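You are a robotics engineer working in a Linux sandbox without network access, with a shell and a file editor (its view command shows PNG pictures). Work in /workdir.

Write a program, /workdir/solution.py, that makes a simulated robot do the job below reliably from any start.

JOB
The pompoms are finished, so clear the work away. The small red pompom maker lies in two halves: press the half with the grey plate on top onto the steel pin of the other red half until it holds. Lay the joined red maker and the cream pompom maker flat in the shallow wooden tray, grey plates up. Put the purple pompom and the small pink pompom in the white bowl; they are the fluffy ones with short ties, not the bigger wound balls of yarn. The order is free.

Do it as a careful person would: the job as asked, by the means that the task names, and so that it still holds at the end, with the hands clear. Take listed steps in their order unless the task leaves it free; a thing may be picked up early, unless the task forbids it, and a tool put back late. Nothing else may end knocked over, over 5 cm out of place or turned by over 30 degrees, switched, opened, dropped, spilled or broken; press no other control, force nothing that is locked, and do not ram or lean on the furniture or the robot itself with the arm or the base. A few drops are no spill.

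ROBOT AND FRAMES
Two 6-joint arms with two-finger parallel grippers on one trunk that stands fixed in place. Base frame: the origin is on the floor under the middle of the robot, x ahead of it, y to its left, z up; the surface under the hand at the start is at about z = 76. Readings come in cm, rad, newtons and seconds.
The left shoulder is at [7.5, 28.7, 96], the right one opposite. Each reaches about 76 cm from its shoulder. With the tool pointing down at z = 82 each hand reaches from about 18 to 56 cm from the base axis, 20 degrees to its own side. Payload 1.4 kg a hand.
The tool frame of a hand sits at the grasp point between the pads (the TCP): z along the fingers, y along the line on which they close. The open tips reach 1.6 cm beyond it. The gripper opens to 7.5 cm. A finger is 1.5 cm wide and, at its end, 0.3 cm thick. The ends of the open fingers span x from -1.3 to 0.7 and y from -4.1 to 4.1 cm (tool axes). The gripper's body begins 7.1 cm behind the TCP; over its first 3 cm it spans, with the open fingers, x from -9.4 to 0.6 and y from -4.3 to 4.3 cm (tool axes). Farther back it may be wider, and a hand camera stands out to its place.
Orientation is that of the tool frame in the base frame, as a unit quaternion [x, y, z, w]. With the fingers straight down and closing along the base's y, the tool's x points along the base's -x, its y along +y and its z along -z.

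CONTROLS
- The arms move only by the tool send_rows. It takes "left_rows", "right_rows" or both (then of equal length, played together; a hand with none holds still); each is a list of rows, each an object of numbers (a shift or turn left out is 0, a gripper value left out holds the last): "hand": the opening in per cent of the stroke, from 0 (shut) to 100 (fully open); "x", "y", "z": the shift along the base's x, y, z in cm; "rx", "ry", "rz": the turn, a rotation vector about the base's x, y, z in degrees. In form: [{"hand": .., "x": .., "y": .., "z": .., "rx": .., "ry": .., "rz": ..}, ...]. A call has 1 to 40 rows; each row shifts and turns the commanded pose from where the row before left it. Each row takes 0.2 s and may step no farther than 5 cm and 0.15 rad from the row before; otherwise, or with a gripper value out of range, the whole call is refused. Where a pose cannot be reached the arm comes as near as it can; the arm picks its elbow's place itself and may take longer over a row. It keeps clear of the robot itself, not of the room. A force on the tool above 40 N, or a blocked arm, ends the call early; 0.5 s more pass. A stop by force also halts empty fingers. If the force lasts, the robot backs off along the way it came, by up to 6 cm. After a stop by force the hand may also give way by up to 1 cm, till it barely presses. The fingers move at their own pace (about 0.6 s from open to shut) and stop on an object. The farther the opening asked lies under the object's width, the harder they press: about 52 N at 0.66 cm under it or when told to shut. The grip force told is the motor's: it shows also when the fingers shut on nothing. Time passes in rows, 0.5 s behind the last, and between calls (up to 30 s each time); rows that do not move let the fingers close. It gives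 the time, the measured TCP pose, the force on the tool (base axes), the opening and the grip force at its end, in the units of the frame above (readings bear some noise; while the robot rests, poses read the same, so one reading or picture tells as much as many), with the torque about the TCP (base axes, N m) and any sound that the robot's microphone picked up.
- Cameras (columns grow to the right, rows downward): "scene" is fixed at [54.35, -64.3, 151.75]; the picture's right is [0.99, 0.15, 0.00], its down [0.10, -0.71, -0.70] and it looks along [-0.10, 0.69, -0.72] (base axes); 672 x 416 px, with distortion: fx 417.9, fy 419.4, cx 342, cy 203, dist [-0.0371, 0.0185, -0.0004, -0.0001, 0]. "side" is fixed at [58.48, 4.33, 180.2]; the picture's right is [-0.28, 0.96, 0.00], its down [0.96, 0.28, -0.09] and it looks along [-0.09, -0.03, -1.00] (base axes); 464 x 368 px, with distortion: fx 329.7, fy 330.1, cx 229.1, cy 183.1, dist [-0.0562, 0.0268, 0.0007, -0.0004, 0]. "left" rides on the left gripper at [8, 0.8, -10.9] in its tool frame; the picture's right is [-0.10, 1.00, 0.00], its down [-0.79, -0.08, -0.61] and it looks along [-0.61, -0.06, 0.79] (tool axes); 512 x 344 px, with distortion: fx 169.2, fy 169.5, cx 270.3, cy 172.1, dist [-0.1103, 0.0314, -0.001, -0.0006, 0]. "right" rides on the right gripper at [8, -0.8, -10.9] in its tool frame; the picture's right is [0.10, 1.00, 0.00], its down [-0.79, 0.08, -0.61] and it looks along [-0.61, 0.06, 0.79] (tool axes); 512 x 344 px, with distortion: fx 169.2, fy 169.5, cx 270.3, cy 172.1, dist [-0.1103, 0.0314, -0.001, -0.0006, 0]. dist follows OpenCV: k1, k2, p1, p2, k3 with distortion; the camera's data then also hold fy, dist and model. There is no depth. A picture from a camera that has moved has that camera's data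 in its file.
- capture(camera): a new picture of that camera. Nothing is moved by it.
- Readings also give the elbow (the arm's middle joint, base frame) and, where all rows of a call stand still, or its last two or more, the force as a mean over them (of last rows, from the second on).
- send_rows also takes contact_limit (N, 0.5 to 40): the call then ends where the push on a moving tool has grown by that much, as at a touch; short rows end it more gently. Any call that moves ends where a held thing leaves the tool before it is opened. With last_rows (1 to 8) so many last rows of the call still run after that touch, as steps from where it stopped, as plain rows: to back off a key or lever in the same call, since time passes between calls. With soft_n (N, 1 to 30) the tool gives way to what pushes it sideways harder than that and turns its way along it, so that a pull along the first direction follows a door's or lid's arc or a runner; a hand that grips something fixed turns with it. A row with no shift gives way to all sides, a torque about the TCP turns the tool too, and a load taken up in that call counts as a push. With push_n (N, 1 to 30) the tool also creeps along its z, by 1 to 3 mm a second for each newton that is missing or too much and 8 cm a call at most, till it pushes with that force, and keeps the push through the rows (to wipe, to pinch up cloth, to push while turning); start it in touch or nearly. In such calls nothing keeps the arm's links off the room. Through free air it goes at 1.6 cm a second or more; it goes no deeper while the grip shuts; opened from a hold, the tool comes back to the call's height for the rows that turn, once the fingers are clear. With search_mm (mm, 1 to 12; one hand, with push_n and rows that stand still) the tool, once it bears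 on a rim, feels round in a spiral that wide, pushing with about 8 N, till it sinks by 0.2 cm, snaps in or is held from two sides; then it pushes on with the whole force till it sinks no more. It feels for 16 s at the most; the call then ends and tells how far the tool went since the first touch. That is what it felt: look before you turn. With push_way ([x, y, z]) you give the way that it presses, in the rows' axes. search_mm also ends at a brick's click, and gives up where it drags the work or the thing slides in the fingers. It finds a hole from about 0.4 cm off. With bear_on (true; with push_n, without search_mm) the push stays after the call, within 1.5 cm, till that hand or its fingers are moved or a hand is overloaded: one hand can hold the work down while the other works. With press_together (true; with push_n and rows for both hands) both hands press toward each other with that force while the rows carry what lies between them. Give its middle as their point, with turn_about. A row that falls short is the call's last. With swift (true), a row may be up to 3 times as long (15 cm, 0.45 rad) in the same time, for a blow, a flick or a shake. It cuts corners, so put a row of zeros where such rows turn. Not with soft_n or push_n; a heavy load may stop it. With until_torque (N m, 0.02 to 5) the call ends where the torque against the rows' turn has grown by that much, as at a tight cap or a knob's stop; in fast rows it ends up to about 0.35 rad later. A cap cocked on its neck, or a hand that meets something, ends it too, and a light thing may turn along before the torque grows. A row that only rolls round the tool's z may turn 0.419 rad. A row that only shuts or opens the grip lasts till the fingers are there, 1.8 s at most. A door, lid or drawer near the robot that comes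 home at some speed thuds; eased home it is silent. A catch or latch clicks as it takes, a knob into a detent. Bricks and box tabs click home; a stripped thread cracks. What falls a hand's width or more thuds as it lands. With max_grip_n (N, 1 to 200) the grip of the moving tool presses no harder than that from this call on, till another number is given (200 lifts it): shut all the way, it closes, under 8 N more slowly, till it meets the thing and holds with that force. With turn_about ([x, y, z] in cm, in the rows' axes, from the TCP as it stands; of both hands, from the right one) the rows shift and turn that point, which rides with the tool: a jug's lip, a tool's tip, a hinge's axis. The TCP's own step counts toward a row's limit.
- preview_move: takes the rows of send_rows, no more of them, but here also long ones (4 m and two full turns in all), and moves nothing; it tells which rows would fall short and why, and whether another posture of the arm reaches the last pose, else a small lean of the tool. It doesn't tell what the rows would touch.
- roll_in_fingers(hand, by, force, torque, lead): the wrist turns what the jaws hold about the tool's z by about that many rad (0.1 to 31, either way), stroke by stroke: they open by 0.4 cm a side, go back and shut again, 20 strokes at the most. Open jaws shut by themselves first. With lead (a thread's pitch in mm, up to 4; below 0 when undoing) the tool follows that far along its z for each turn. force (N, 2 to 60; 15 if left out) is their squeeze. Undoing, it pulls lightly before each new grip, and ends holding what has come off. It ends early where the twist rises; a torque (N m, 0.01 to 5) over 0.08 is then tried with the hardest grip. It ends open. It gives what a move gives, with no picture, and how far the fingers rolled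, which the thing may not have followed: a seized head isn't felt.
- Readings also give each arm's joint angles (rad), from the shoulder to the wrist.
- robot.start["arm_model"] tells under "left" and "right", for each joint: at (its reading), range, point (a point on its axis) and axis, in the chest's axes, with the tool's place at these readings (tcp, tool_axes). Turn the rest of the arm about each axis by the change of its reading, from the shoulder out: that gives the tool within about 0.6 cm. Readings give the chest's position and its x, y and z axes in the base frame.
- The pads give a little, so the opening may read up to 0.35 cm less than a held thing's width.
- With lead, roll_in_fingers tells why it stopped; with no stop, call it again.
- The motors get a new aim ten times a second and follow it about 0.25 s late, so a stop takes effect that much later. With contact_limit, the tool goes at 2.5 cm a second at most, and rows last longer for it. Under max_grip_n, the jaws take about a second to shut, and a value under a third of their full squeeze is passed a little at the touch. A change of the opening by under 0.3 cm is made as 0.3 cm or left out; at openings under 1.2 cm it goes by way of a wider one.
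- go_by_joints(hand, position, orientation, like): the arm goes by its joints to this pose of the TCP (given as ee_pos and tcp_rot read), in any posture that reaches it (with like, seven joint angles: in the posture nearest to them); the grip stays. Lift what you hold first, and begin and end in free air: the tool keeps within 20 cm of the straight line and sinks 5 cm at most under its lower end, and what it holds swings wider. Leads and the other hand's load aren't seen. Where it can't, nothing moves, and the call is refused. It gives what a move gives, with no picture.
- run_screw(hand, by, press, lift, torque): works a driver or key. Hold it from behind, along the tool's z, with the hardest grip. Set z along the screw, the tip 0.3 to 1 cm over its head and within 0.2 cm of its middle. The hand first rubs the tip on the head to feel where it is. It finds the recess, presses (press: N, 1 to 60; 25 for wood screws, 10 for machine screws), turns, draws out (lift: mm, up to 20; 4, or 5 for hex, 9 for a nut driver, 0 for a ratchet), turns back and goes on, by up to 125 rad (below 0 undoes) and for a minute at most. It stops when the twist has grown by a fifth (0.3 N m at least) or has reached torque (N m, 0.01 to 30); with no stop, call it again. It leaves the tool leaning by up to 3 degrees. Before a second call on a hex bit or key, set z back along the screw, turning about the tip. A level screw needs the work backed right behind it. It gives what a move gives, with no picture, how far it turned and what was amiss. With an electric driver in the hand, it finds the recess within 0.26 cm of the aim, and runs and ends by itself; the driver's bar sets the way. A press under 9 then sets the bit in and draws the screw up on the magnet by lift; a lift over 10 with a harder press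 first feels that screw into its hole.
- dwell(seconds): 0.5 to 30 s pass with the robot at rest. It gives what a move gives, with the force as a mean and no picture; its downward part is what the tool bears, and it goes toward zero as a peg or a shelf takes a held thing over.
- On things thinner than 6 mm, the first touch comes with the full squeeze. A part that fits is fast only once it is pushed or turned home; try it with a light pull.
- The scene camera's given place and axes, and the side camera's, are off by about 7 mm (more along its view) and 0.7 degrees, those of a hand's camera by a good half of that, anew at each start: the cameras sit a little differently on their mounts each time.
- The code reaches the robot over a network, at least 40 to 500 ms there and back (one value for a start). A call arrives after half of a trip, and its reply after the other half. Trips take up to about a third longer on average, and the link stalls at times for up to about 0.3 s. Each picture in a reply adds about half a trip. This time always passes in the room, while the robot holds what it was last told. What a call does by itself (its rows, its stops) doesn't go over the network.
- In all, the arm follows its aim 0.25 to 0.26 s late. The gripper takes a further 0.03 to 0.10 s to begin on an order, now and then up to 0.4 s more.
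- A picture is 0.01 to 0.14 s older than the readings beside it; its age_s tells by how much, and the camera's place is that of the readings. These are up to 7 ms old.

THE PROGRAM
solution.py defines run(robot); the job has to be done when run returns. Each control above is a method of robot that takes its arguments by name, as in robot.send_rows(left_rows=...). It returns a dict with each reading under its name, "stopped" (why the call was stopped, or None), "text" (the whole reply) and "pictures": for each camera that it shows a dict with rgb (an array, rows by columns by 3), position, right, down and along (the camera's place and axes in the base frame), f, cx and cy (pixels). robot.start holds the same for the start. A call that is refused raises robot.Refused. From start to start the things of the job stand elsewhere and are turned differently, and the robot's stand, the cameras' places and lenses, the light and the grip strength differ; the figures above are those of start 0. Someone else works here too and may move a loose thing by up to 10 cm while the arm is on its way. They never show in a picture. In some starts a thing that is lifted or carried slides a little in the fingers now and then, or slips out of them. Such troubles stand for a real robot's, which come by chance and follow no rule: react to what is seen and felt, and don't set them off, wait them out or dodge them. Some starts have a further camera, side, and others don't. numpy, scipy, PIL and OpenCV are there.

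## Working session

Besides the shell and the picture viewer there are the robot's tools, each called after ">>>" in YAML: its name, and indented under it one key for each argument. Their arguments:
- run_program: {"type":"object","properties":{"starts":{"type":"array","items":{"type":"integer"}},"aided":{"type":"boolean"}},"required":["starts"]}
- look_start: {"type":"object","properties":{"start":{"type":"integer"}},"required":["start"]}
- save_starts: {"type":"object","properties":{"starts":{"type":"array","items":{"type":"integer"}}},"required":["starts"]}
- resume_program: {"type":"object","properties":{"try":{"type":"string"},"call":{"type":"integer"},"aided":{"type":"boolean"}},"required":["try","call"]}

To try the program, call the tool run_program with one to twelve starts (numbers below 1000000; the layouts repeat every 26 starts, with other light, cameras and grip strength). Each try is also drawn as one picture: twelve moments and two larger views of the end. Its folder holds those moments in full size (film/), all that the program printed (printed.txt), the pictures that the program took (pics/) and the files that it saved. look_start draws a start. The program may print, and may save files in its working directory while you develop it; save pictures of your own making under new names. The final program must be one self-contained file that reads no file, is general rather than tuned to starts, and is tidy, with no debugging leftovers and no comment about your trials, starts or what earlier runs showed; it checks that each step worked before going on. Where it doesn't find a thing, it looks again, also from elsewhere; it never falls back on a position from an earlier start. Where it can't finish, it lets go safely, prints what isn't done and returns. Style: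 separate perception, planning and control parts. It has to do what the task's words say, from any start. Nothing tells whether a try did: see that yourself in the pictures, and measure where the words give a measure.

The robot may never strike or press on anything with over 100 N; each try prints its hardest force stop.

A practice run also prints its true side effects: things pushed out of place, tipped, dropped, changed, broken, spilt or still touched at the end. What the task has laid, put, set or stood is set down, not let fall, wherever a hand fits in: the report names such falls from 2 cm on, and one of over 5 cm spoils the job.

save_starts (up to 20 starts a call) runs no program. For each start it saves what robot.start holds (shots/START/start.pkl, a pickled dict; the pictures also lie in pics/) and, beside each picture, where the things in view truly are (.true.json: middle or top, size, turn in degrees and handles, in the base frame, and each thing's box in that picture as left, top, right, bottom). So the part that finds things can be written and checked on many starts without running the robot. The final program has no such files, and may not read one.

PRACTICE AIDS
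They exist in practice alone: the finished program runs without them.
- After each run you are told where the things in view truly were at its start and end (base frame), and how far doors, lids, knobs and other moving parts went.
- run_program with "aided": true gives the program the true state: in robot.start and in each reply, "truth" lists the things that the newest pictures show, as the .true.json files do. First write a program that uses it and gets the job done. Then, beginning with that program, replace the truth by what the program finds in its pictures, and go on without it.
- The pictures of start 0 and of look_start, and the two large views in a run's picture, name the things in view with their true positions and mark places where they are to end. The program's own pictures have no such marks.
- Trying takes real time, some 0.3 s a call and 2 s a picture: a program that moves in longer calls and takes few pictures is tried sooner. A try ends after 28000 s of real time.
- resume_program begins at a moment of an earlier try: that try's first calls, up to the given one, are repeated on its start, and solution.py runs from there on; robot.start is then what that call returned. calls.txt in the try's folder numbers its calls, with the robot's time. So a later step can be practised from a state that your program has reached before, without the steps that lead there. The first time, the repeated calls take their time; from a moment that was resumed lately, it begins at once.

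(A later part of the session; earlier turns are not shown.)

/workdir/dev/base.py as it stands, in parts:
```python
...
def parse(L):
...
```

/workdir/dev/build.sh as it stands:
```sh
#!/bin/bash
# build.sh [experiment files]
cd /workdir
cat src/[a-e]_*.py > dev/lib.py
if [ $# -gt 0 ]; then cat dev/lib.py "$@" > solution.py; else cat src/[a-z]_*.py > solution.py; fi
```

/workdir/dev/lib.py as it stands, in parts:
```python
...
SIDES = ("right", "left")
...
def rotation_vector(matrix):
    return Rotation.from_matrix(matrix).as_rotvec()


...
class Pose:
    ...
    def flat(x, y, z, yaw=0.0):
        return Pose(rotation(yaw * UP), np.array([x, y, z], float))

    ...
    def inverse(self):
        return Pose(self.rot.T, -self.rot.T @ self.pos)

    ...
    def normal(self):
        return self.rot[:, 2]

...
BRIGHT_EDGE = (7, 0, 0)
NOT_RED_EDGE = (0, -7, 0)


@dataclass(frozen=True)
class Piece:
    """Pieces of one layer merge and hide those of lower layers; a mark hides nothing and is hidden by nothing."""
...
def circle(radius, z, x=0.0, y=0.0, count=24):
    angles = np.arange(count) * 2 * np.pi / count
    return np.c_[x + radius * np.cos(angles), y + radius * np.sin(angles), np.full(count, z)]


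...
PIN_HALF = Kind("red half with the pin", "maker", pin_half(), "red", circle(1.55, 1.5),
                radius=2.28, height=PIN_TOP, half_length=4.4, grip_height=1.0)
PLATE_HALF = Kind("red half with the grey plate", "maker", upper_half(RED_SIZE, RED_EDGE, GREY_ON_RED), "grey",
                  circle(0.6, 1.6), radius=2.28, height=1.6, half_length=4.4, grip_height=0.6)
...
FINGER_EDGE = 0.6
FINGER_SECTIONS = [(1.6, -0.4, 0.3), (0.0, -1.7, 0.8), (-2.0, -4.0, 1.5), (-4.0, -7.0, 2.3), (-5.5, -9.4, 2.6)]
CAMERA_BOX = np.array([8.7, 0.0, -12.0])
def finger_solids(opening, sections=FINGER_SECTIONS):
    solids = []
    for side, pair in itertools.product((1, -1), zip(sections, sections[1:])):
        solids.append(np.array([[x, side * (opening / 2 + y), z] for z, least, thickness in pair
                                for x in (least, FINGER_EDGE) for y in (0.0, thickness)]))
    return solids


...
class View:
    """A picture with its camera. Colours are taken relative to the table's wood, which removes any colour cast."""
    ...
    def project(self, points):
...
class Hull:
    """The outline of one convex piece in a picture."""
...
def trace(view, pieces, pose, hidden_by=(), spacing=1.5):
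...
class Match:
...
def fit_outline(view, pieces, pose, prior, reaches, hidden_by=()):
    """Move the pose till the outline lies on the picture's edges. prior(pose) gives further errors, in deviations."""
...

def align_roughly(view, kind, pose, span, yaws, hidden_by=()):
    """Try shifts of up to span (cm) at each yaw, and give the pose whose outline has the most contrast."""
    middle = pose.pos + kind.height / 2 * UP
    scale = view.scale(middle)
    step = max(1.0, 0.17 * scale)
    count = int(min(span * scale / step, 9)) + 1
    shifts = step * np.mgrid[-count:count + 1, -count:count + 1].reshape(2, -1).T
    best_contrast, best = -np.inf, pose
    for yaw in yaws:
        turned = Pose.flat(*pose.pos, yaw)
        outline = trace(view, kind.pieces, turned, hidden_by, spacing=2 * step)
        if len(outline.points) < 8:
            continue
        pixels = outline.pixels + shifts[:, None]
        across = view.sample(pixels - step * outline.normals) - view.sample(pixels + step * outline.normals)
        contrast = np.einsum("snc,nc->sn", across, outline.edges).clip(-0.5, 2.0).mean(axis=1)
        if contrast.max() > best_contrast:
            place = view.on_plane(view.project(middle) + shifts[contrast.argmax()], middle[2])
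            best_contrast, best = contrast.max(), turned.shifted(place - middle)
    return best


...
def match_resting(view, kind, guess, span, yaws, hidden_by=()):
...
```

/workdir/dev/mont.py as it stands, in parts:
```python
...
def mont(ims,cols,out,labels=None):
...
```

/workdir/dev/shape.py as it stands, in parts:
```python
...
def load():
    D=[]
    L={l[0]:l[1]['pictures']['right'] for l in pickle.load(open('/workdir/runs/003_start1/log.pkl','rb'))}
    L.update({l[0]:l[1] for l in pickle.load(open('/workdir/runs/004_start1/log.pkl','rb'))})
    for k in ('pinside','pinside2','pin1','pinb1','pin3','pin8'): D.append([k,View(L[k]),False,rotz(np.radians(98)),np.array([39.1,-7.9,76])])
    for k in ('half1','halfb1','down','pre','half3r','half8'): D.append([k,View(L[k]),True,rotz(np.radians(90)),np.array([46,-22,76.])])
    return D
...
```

View /workdir/v/a.png

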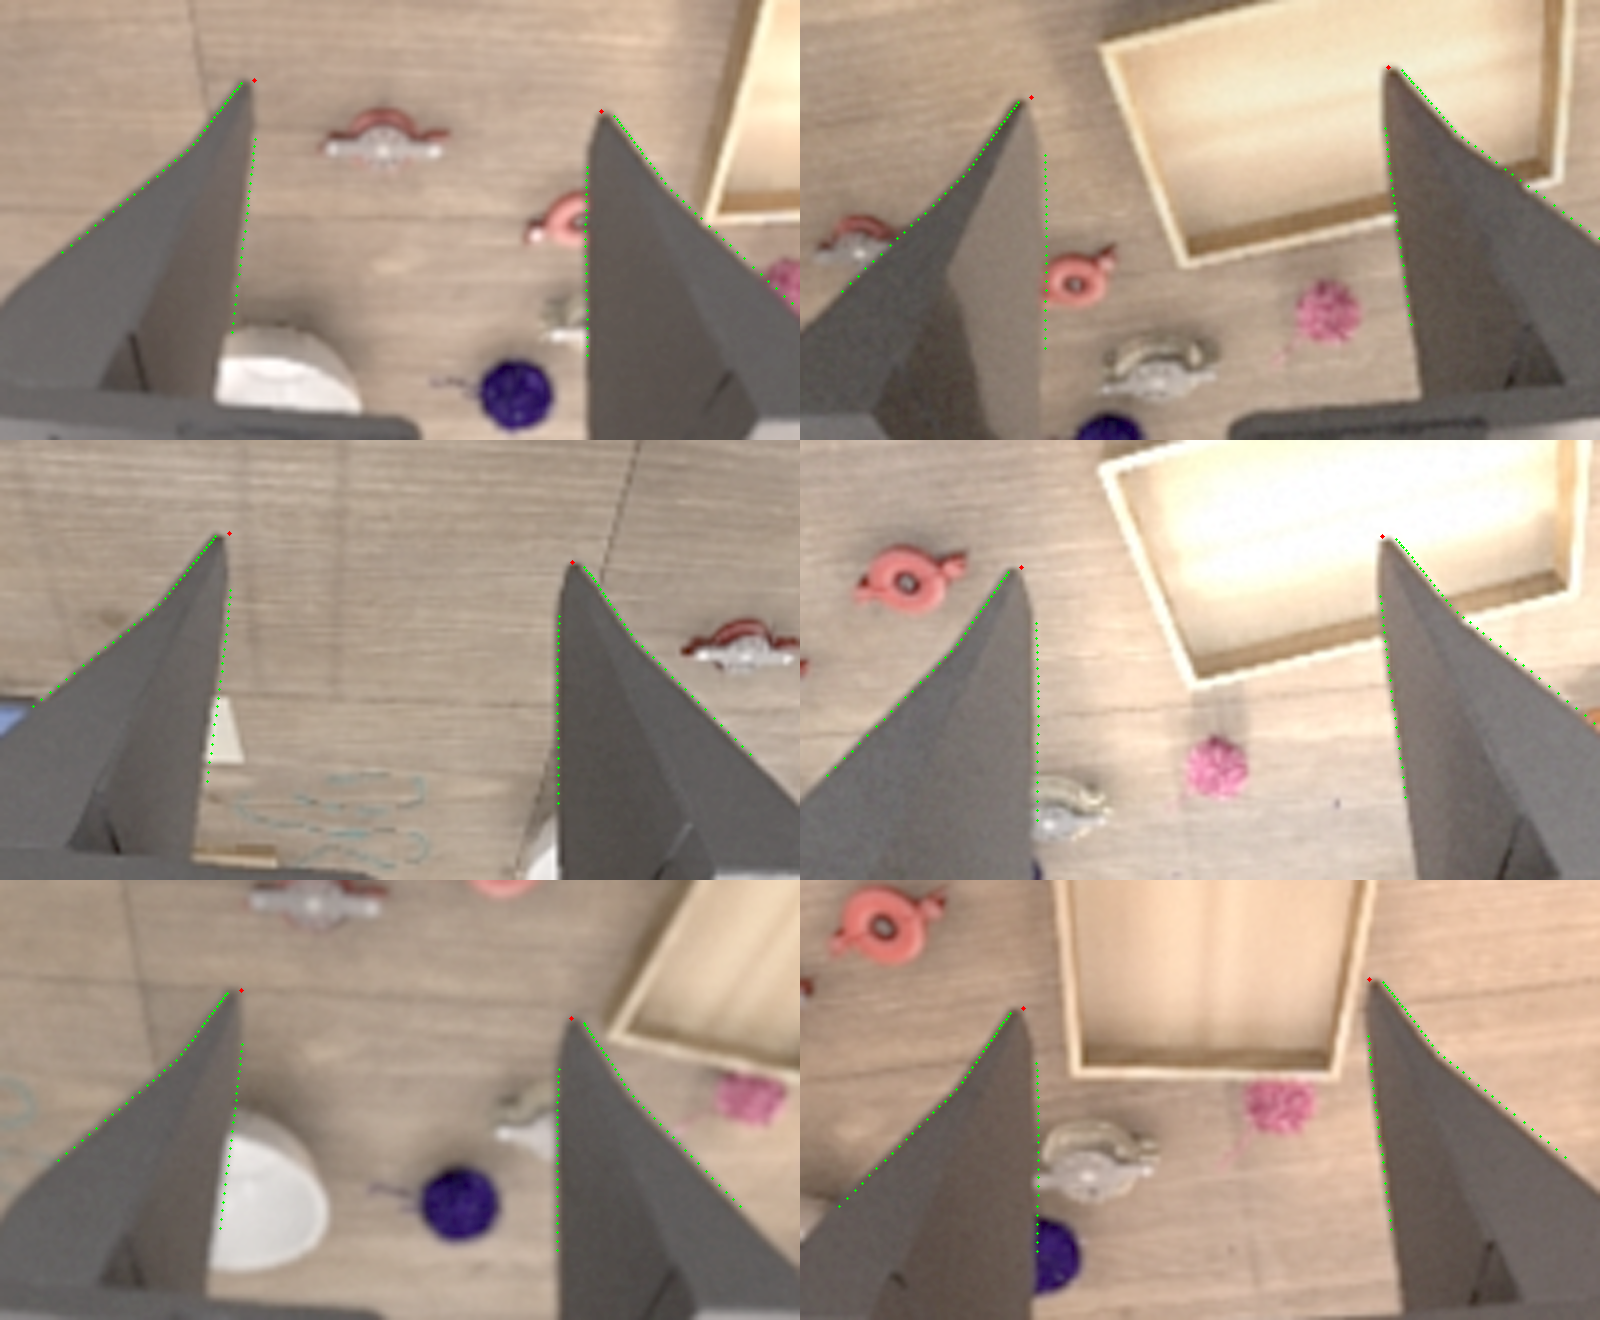

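```bash
cd /workdir; python - <<'E'
import re
p='src/b_shapes.py'; s=open(p).read()
s=s.replace("FINGER_SECTIONS = [(1.6, -0.4, 0.3), (0.0, -1.7, 0.8), (-2.0, -4.0, 1.5), (-4.0, -7.0, 2.3), (-5.5, -9.4, 2.6)]",
"FINGER_SECTIONS = [(1.6, -0.6, 0.22), (0.0, -2.05, 0.5), (-1.0, -2.7, 0.68), (-2.0, -3.4, 1.08), (-4.0, -6.0, 1.93),\n                   (-5.5, -9.4, 2.6)]")
open(p,'w').write(s)
p='src/c_perception.py'; s=open(p).read()
s=s.replace('''def align_roughly(''','''def find_mount_error(picture, tool, opening):
    """How far a hand's camera sits from its given place (tool axes), told by the outline of the fingers."""
    fingers = [Piece(solid, 0, FINGER_SHADE) for solid in finger_solids(opening, FINGER_SECTIONS[:4])]
    match = fit_outline(View(picture), fingers, tool, near_prior(tool, 0.002, 0.4), (10, 10, 7, 4, 3, 2, 2))
    return tool.rot.T @ (tool.pos - match.pose.pos) if match.score > 0.2 else np.zeros(3)


def near_prior(expected, turn, shift):
    return lambda pose: np.r_[rotation_vector(expected.rot.T @ pose.rot) / turn,
                              expected.rot.T @ (pose.pos - expected.pos) / shift]


def align_roughly(''',1)
open(p,'w').write(s)
p='src/b_shapes.py'; s=open(p).read()
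s=s.replace("NOT_RED_EDGE = (0, -7, 0)\n","NOT_RED_EDGE = (0, -7, 0)\nFINGER_SHADE = (-4, 0, 0)\n")
open(p,'w').write(s)
E
dev/build.sh
cat > dev/util.py <<'E'
import sys,pickle; sys.path.insert(0,'/workdir/dev'); sys.path.insert(0,'/workdir')
from lib import *; from mont import mont
cv2.setNumThreads(1); np.set_printoptions(precision=2,suppress=True,linewidth=170)
def toolof(r,side): return Pose(Rotation.from_quat(r[side+'_tcp_rot']).as_matrix(),np.array(r[side+'_ee_pos']))
def overlay(v,items,n=480,pad=12,gamma=0.75):
    uv=np.vstack([v.project(pose(p.points)) for pieces,pose,_ in items for p in pieces]); c=(uv.min(0)+uv.max(0))/2; Z=n/(np.ptp(uv,axis=0).max()+pad)
    A=np.array([[Z,0,n/2-Z*c[0]],[0,Z,n/2-Z*c[1]]]); im=cv2.warpAffine(v.rgb[...,::-1].copy(),A,(n,n),flags=cv2.INTER_CUBIC)
    im=(255*(im/255.)**gamma).astype(np.uint8)
    for k,(pieces,pose,hid) in enumerate(items):
        o=trace(v,pieces,pose,hid)
        for a in o.pixels: cv2.circle(im,tuple(np.round(A@np.r_[a,1]).astype(int)),1,[(0,255,0),(255,255,0),(0,255,255)][k%3],-1)
    return im
E
cat > dev/t4.py <<'E'
from util import *
M=[]
for s in range(6):
    st=pickle.load(open(f'shots/{s}/start.pkl','rb'))
    for side in SIDES: print(s,side,find_mount_error(st['pictures'][side],toolof(st,side),st[side+'_grip_width']))
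for run,s in (('006_start3',3),('006_start1',1)):
    st=pickle.load(open(f'shots/{s}/start.pkl','rb')); m=find_mount_error(st['pictures']['right'],toolof(st,'right'),7.5)
    L=pickle.load(open(f'runs/{run}/log.pkl','rb')); ims=[]; from base import parse
    o=parse(L[0][3]); pin=Pose.flat(*o['pin']['centre'][:2],76,np.radians(o['pin']['yaw'])); hold=None
    for tag,pic,r,tr in L:
        if pic['rgb'].shape[0]!=344: continue
        tool=toolof(r,'right'); w=r['right_grip_width']; v=View(pic,tool,w,m)
        if hold is None:
            S=match_resting(v,PLATE_HALF,Pose.flat(*o['half']['centre'][:2],76),2.0,np.arange(15)*np.pi/15); print(tag,S.score,S.raw.pos,S.raw.normal,find_mount_error(pic,tool,w),m); half=S.raw; hold=0; continue
        e=half if hold==0 else tool@hold
        H=fit_outline(v,PLATE_HALF.pieces,e,near_prior(e,0.1,0.5),(8,6,4,3,2,2)); hold=tool.inverse()@H.pose
        print(tag,'held',round(H.score,2),hold.pos,np.degrees(hold.normal),end=' ')
        if tag in('grip','lift'): print(); continue
        hid=[Hull(v,H.pose(p.points)) for p in PLATE_HALF.pieces]
        if tag=='high': S=match_resting(v,PIN_HALF,pin,2.0,[pin.yaw],hid); P=Match(S.raw,S.score,0)
        else:
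            if tag=='pulled': pin=tool@last
            P=fit_outline(v,PIN_HALF.pieces,pin,near_prior(pin,0.02,0.5),(6,4,3,2,2),hid)
        pin=P.pose; last=tool.inverse()@pin; rel=pin.inverse()@H.pose; t=parse(tr)
        print('pin',round(P.score,2),pin.pos,np.degrees(pin.normal[:2]),'rel',pin.rot@rel.pos,'true',np.array(t['half']['centre'])-t['pin']['centre'] if 'half' in t and 'pin' in t else None)
        ims.append(overlay(v,[(PLATE_HALF.pieces,H.pose,()),(PIN_HALF.pieces,pin,hid)]))
    mont([ims[i] for i in (0,1,-3,-2)],4,f'v/a{s}.png')
mont([cv2.imread('v/a3.png'),cv2.imread('v/a1.png')],1,'v/a.png')
E
cd /workdir; PYTHONPATH=dev python dev/t4.py
```

```text
Traceback (most recent call last):
  File "/workdir/dev/t4.py", line 1, in <module>
    from util import *
  File "/workdir/dev/util.py", line 2, in <module>
    from lib import *; from mont import mont
    ^^^^^^^^^^^^^^^^^
  File "/workdir/dev/lib.py", line 8, in <module>
    import cv2
ModuleNotFoundError: No module named 'cv2'
```

View /workdir/v/a.png

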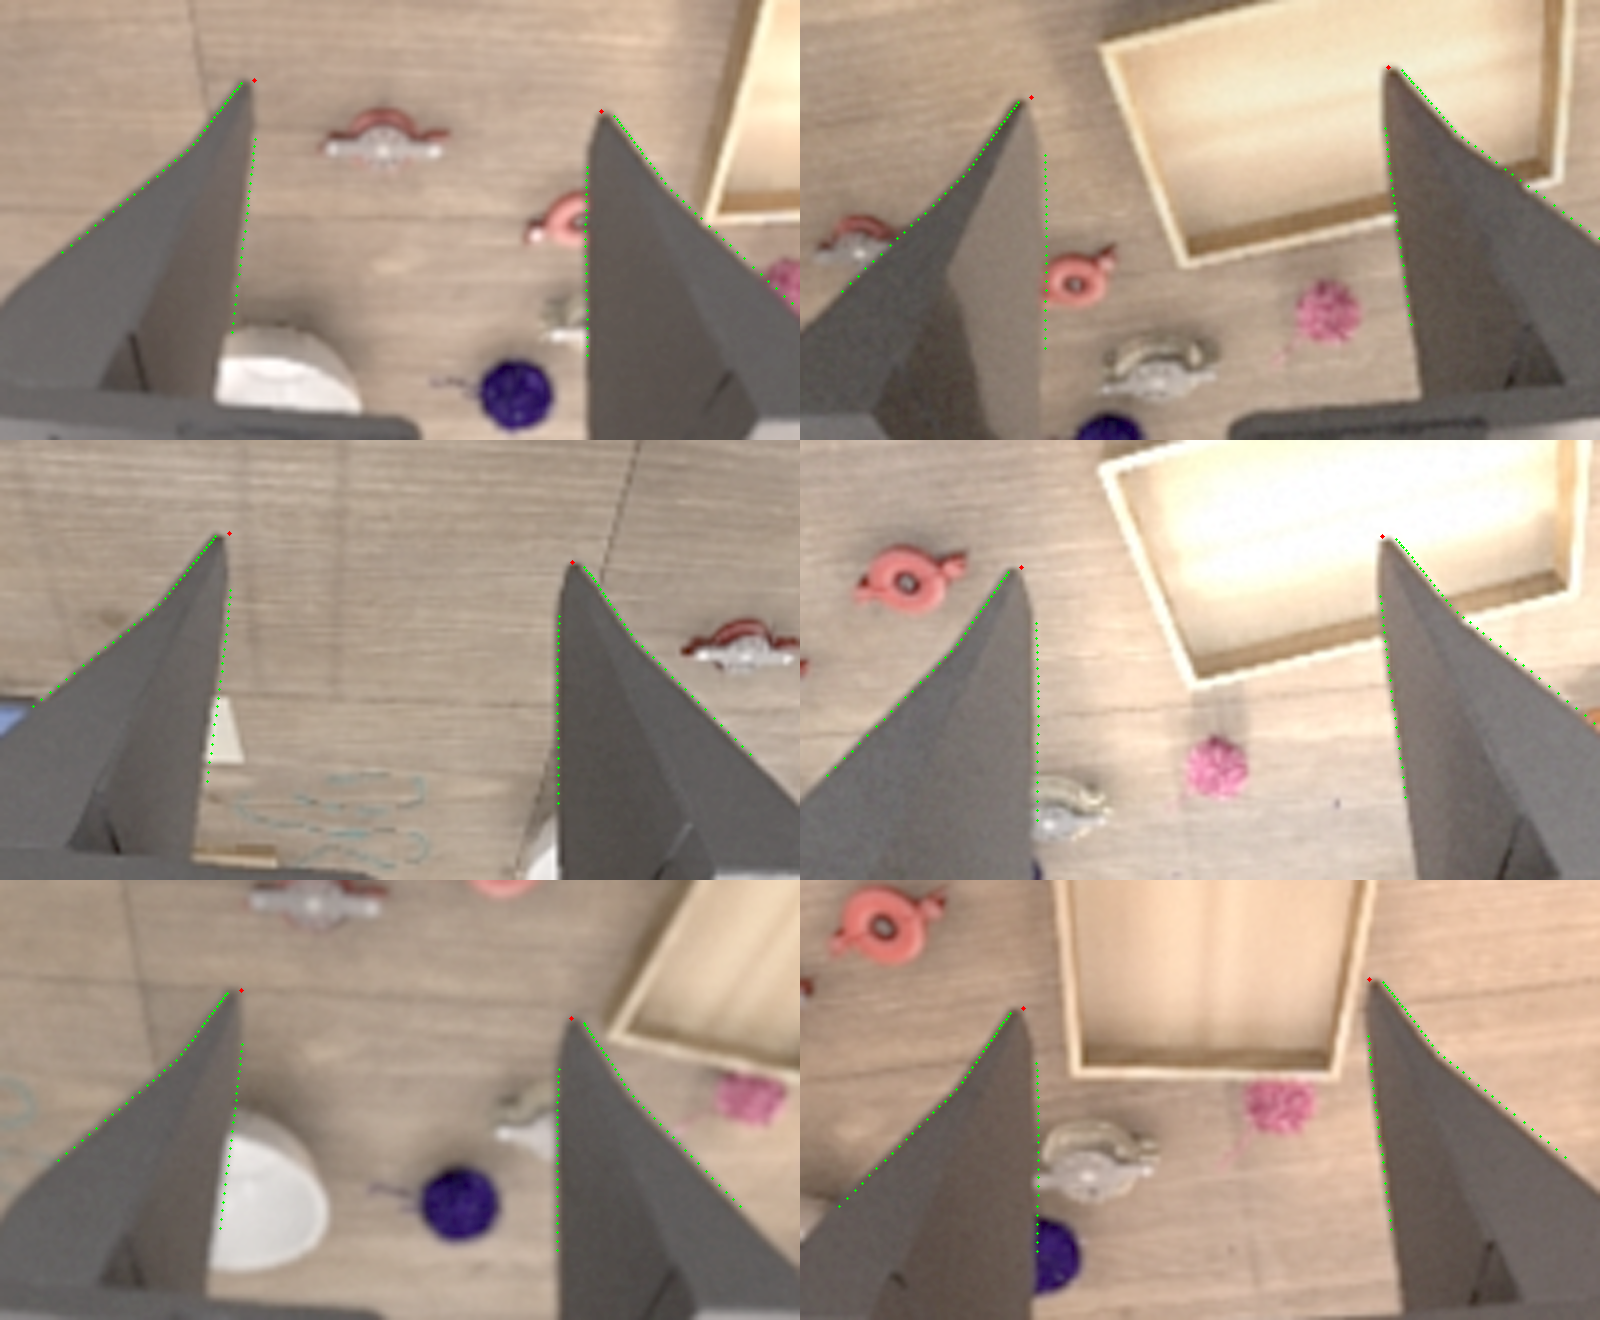

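```bash
cd /workdir; python dev/t4.py
```

```text
0 right [-0.36 -0.42 -0.01]
0 left [-0.68  0.03  0.04]
1 right [-0.03  0.13 -0.08]
1 left [-0.35  0.17  0.52]
2 right [ 0.65 -0.02 -0.35]
2 left [0.18 0.23 0.04]
3 right [0.25 0.04 0.11]
3 left [-0.9   0.33 -0.09]
4 right [-0.22  0.03  0.39]
4 left [-0.25 -0.16  0.01]
5 right [-0.19  0.05  0.69]
5 left [ 0.15  0.75 -0.32]
pre 0.8347971439361572 [ 41.06 -21.8   75.88] [-0.01  0.05  1.  ] [ 0.28 -0.06  0.06] [0.25 0.04 0.11]
grip held 0.78 [-0.16  0.03  1.83] [ -3.3    0.31 -57.2 ] 
lift held 0.83 [-0.07  0.02  1.85] [ -3.     0.3  -57.22] 
high held 0.65 [-0.13  0.02  1.92] [ -3.58   0.92 -57.18] pin 0.86 [42.92 -9.62 76.17] [-0.98 -0.4 ] rel [ 0.02 -0.4   7.01] true [ 0.1 -0.3  7.3]
hover held 0.73 [-0.08 -0.01  1.85] [ -3.75   0.35 -57.17] pin 0.8 [42.91 -9.6  76.12] [-1.19 -0.18] rel [ 0.23 -0.27  4.38] true [ 0.3 -0.2  4.6]
hover held 0.75 [-0.11  0.04  1.84] [ -3.6    0.69 -57.18] pin 0.75 [42.85 -9.61 76.2 ] [-1.09 -0.25] rel [ 0.05 -0.    2.88] true [0.1 0.  3.2]
hover held 0.75 [-0.12  0.04  1.84] [ -3.64   0.67 -57.18] pin 0.74 [42.85 -9.61 76.22] [-1.05 -0.34] rel [ 0.05 -0.    2.87] true [0.1 0.  3.1]
hover held 0.75 [-0.12  0.05  1.84] [ -3.56   0.67 -57.18] pin 0.72 [42.84 -9.59 76.2 ] [-0.94 -0.39] rel [ 0.05 -0.02  2.88] true [0.1 0.  3.1]
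pressed held 0.71 [-0.14  0.03  1.82] [ -2.26   0.28 -57.25] pin 0.79 [42.72 -9.96 76.09] [-0.85 -0.59] rel [ 0.01 -0.14  1.5 ] true [ 0.  -0.1  1.7]
pulled held 0.74 [-0.17 -0.01  1.78] [ -1.55   0.64 -57.27] pin 0.84 [42.89 -9.91 80.05] [-0.75 -0.58] rel [ 0.01 -0.11  1.51] true [ 0.  -0.1  1.7]
pre 0.8519220948219299 [ 46.09 -21.86  75.82] [-0.    0.05  1.  ] [ 0.04  0.05 -0.06] [-0.03  0.13 -0.08]
grip held 0.85 [-0.28  0.03  1.79] [ -2.12   1.94 -57.22] 
lift held 0.88 [-0.25  0.02  1.73] [ -2.42   1.98 -57.21] 
high held 0.73 [-0.27  0.04  1.77] [ -1.42   1.02 -57.27] pin 0.91 [39.24 -7.89 76.32] [0.54 0.52] rel [-0.27  0.28  6.56] true [-0.3  0.2  7. ]
hover held 0.75 [-0.15 -0.    1.79] [ -1.11   1.06 -57.28] pin 0.83 [39.32 -7.99 76.49] [0.32 0.38] rel [0.01 0.61 3.6 ] true [0.  0.5 4.2]
hover held 0.79 [-0.2   0.03  1.78] [ -1.07   0.73 -57.28] pin 0.8 [39.31 -8.04 76.51] [-0.06  0.5 ] rel [-0.06  0.32  2.54] true [-0.1  0.1  3.2]
hover held 0.78 [-0.21  0.02  1.78] [ -1.08   0.49 -57.28] pin 0.78 [39.32 -8.02 76.48] [-0.19  0.52] rel [-0.01  0.33  2.59] true [0.  0.2 3.2]
hover held 0.79 [-0.21  0.01  1.77] [ -0.96   0.7  -57.28] pin 0.8 [39.3  -8.01 76.53] [-0.52  0.63] rel [-0.05  0.28  2.63] true [0.  0.1 3.3]
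pressed held 0.78 [-0.21  0.02  1.79] [ -1.08   0.9  -57.28] pin 0.78 [39.23 -7.99 76.03] [-0.85  0.75] rel [0.32 0.55 1.36] true [0.3 0.5 1.6]
pulled held 0.78 [-0.22  0.02  1.83] [ -1.06   0.92 -57.28] pin 0.18 [38.17 -8.3  77.45] [2.23 1.18] rel [0.24 0.42 1.71] true [-0.5  0.5  3.3]
```

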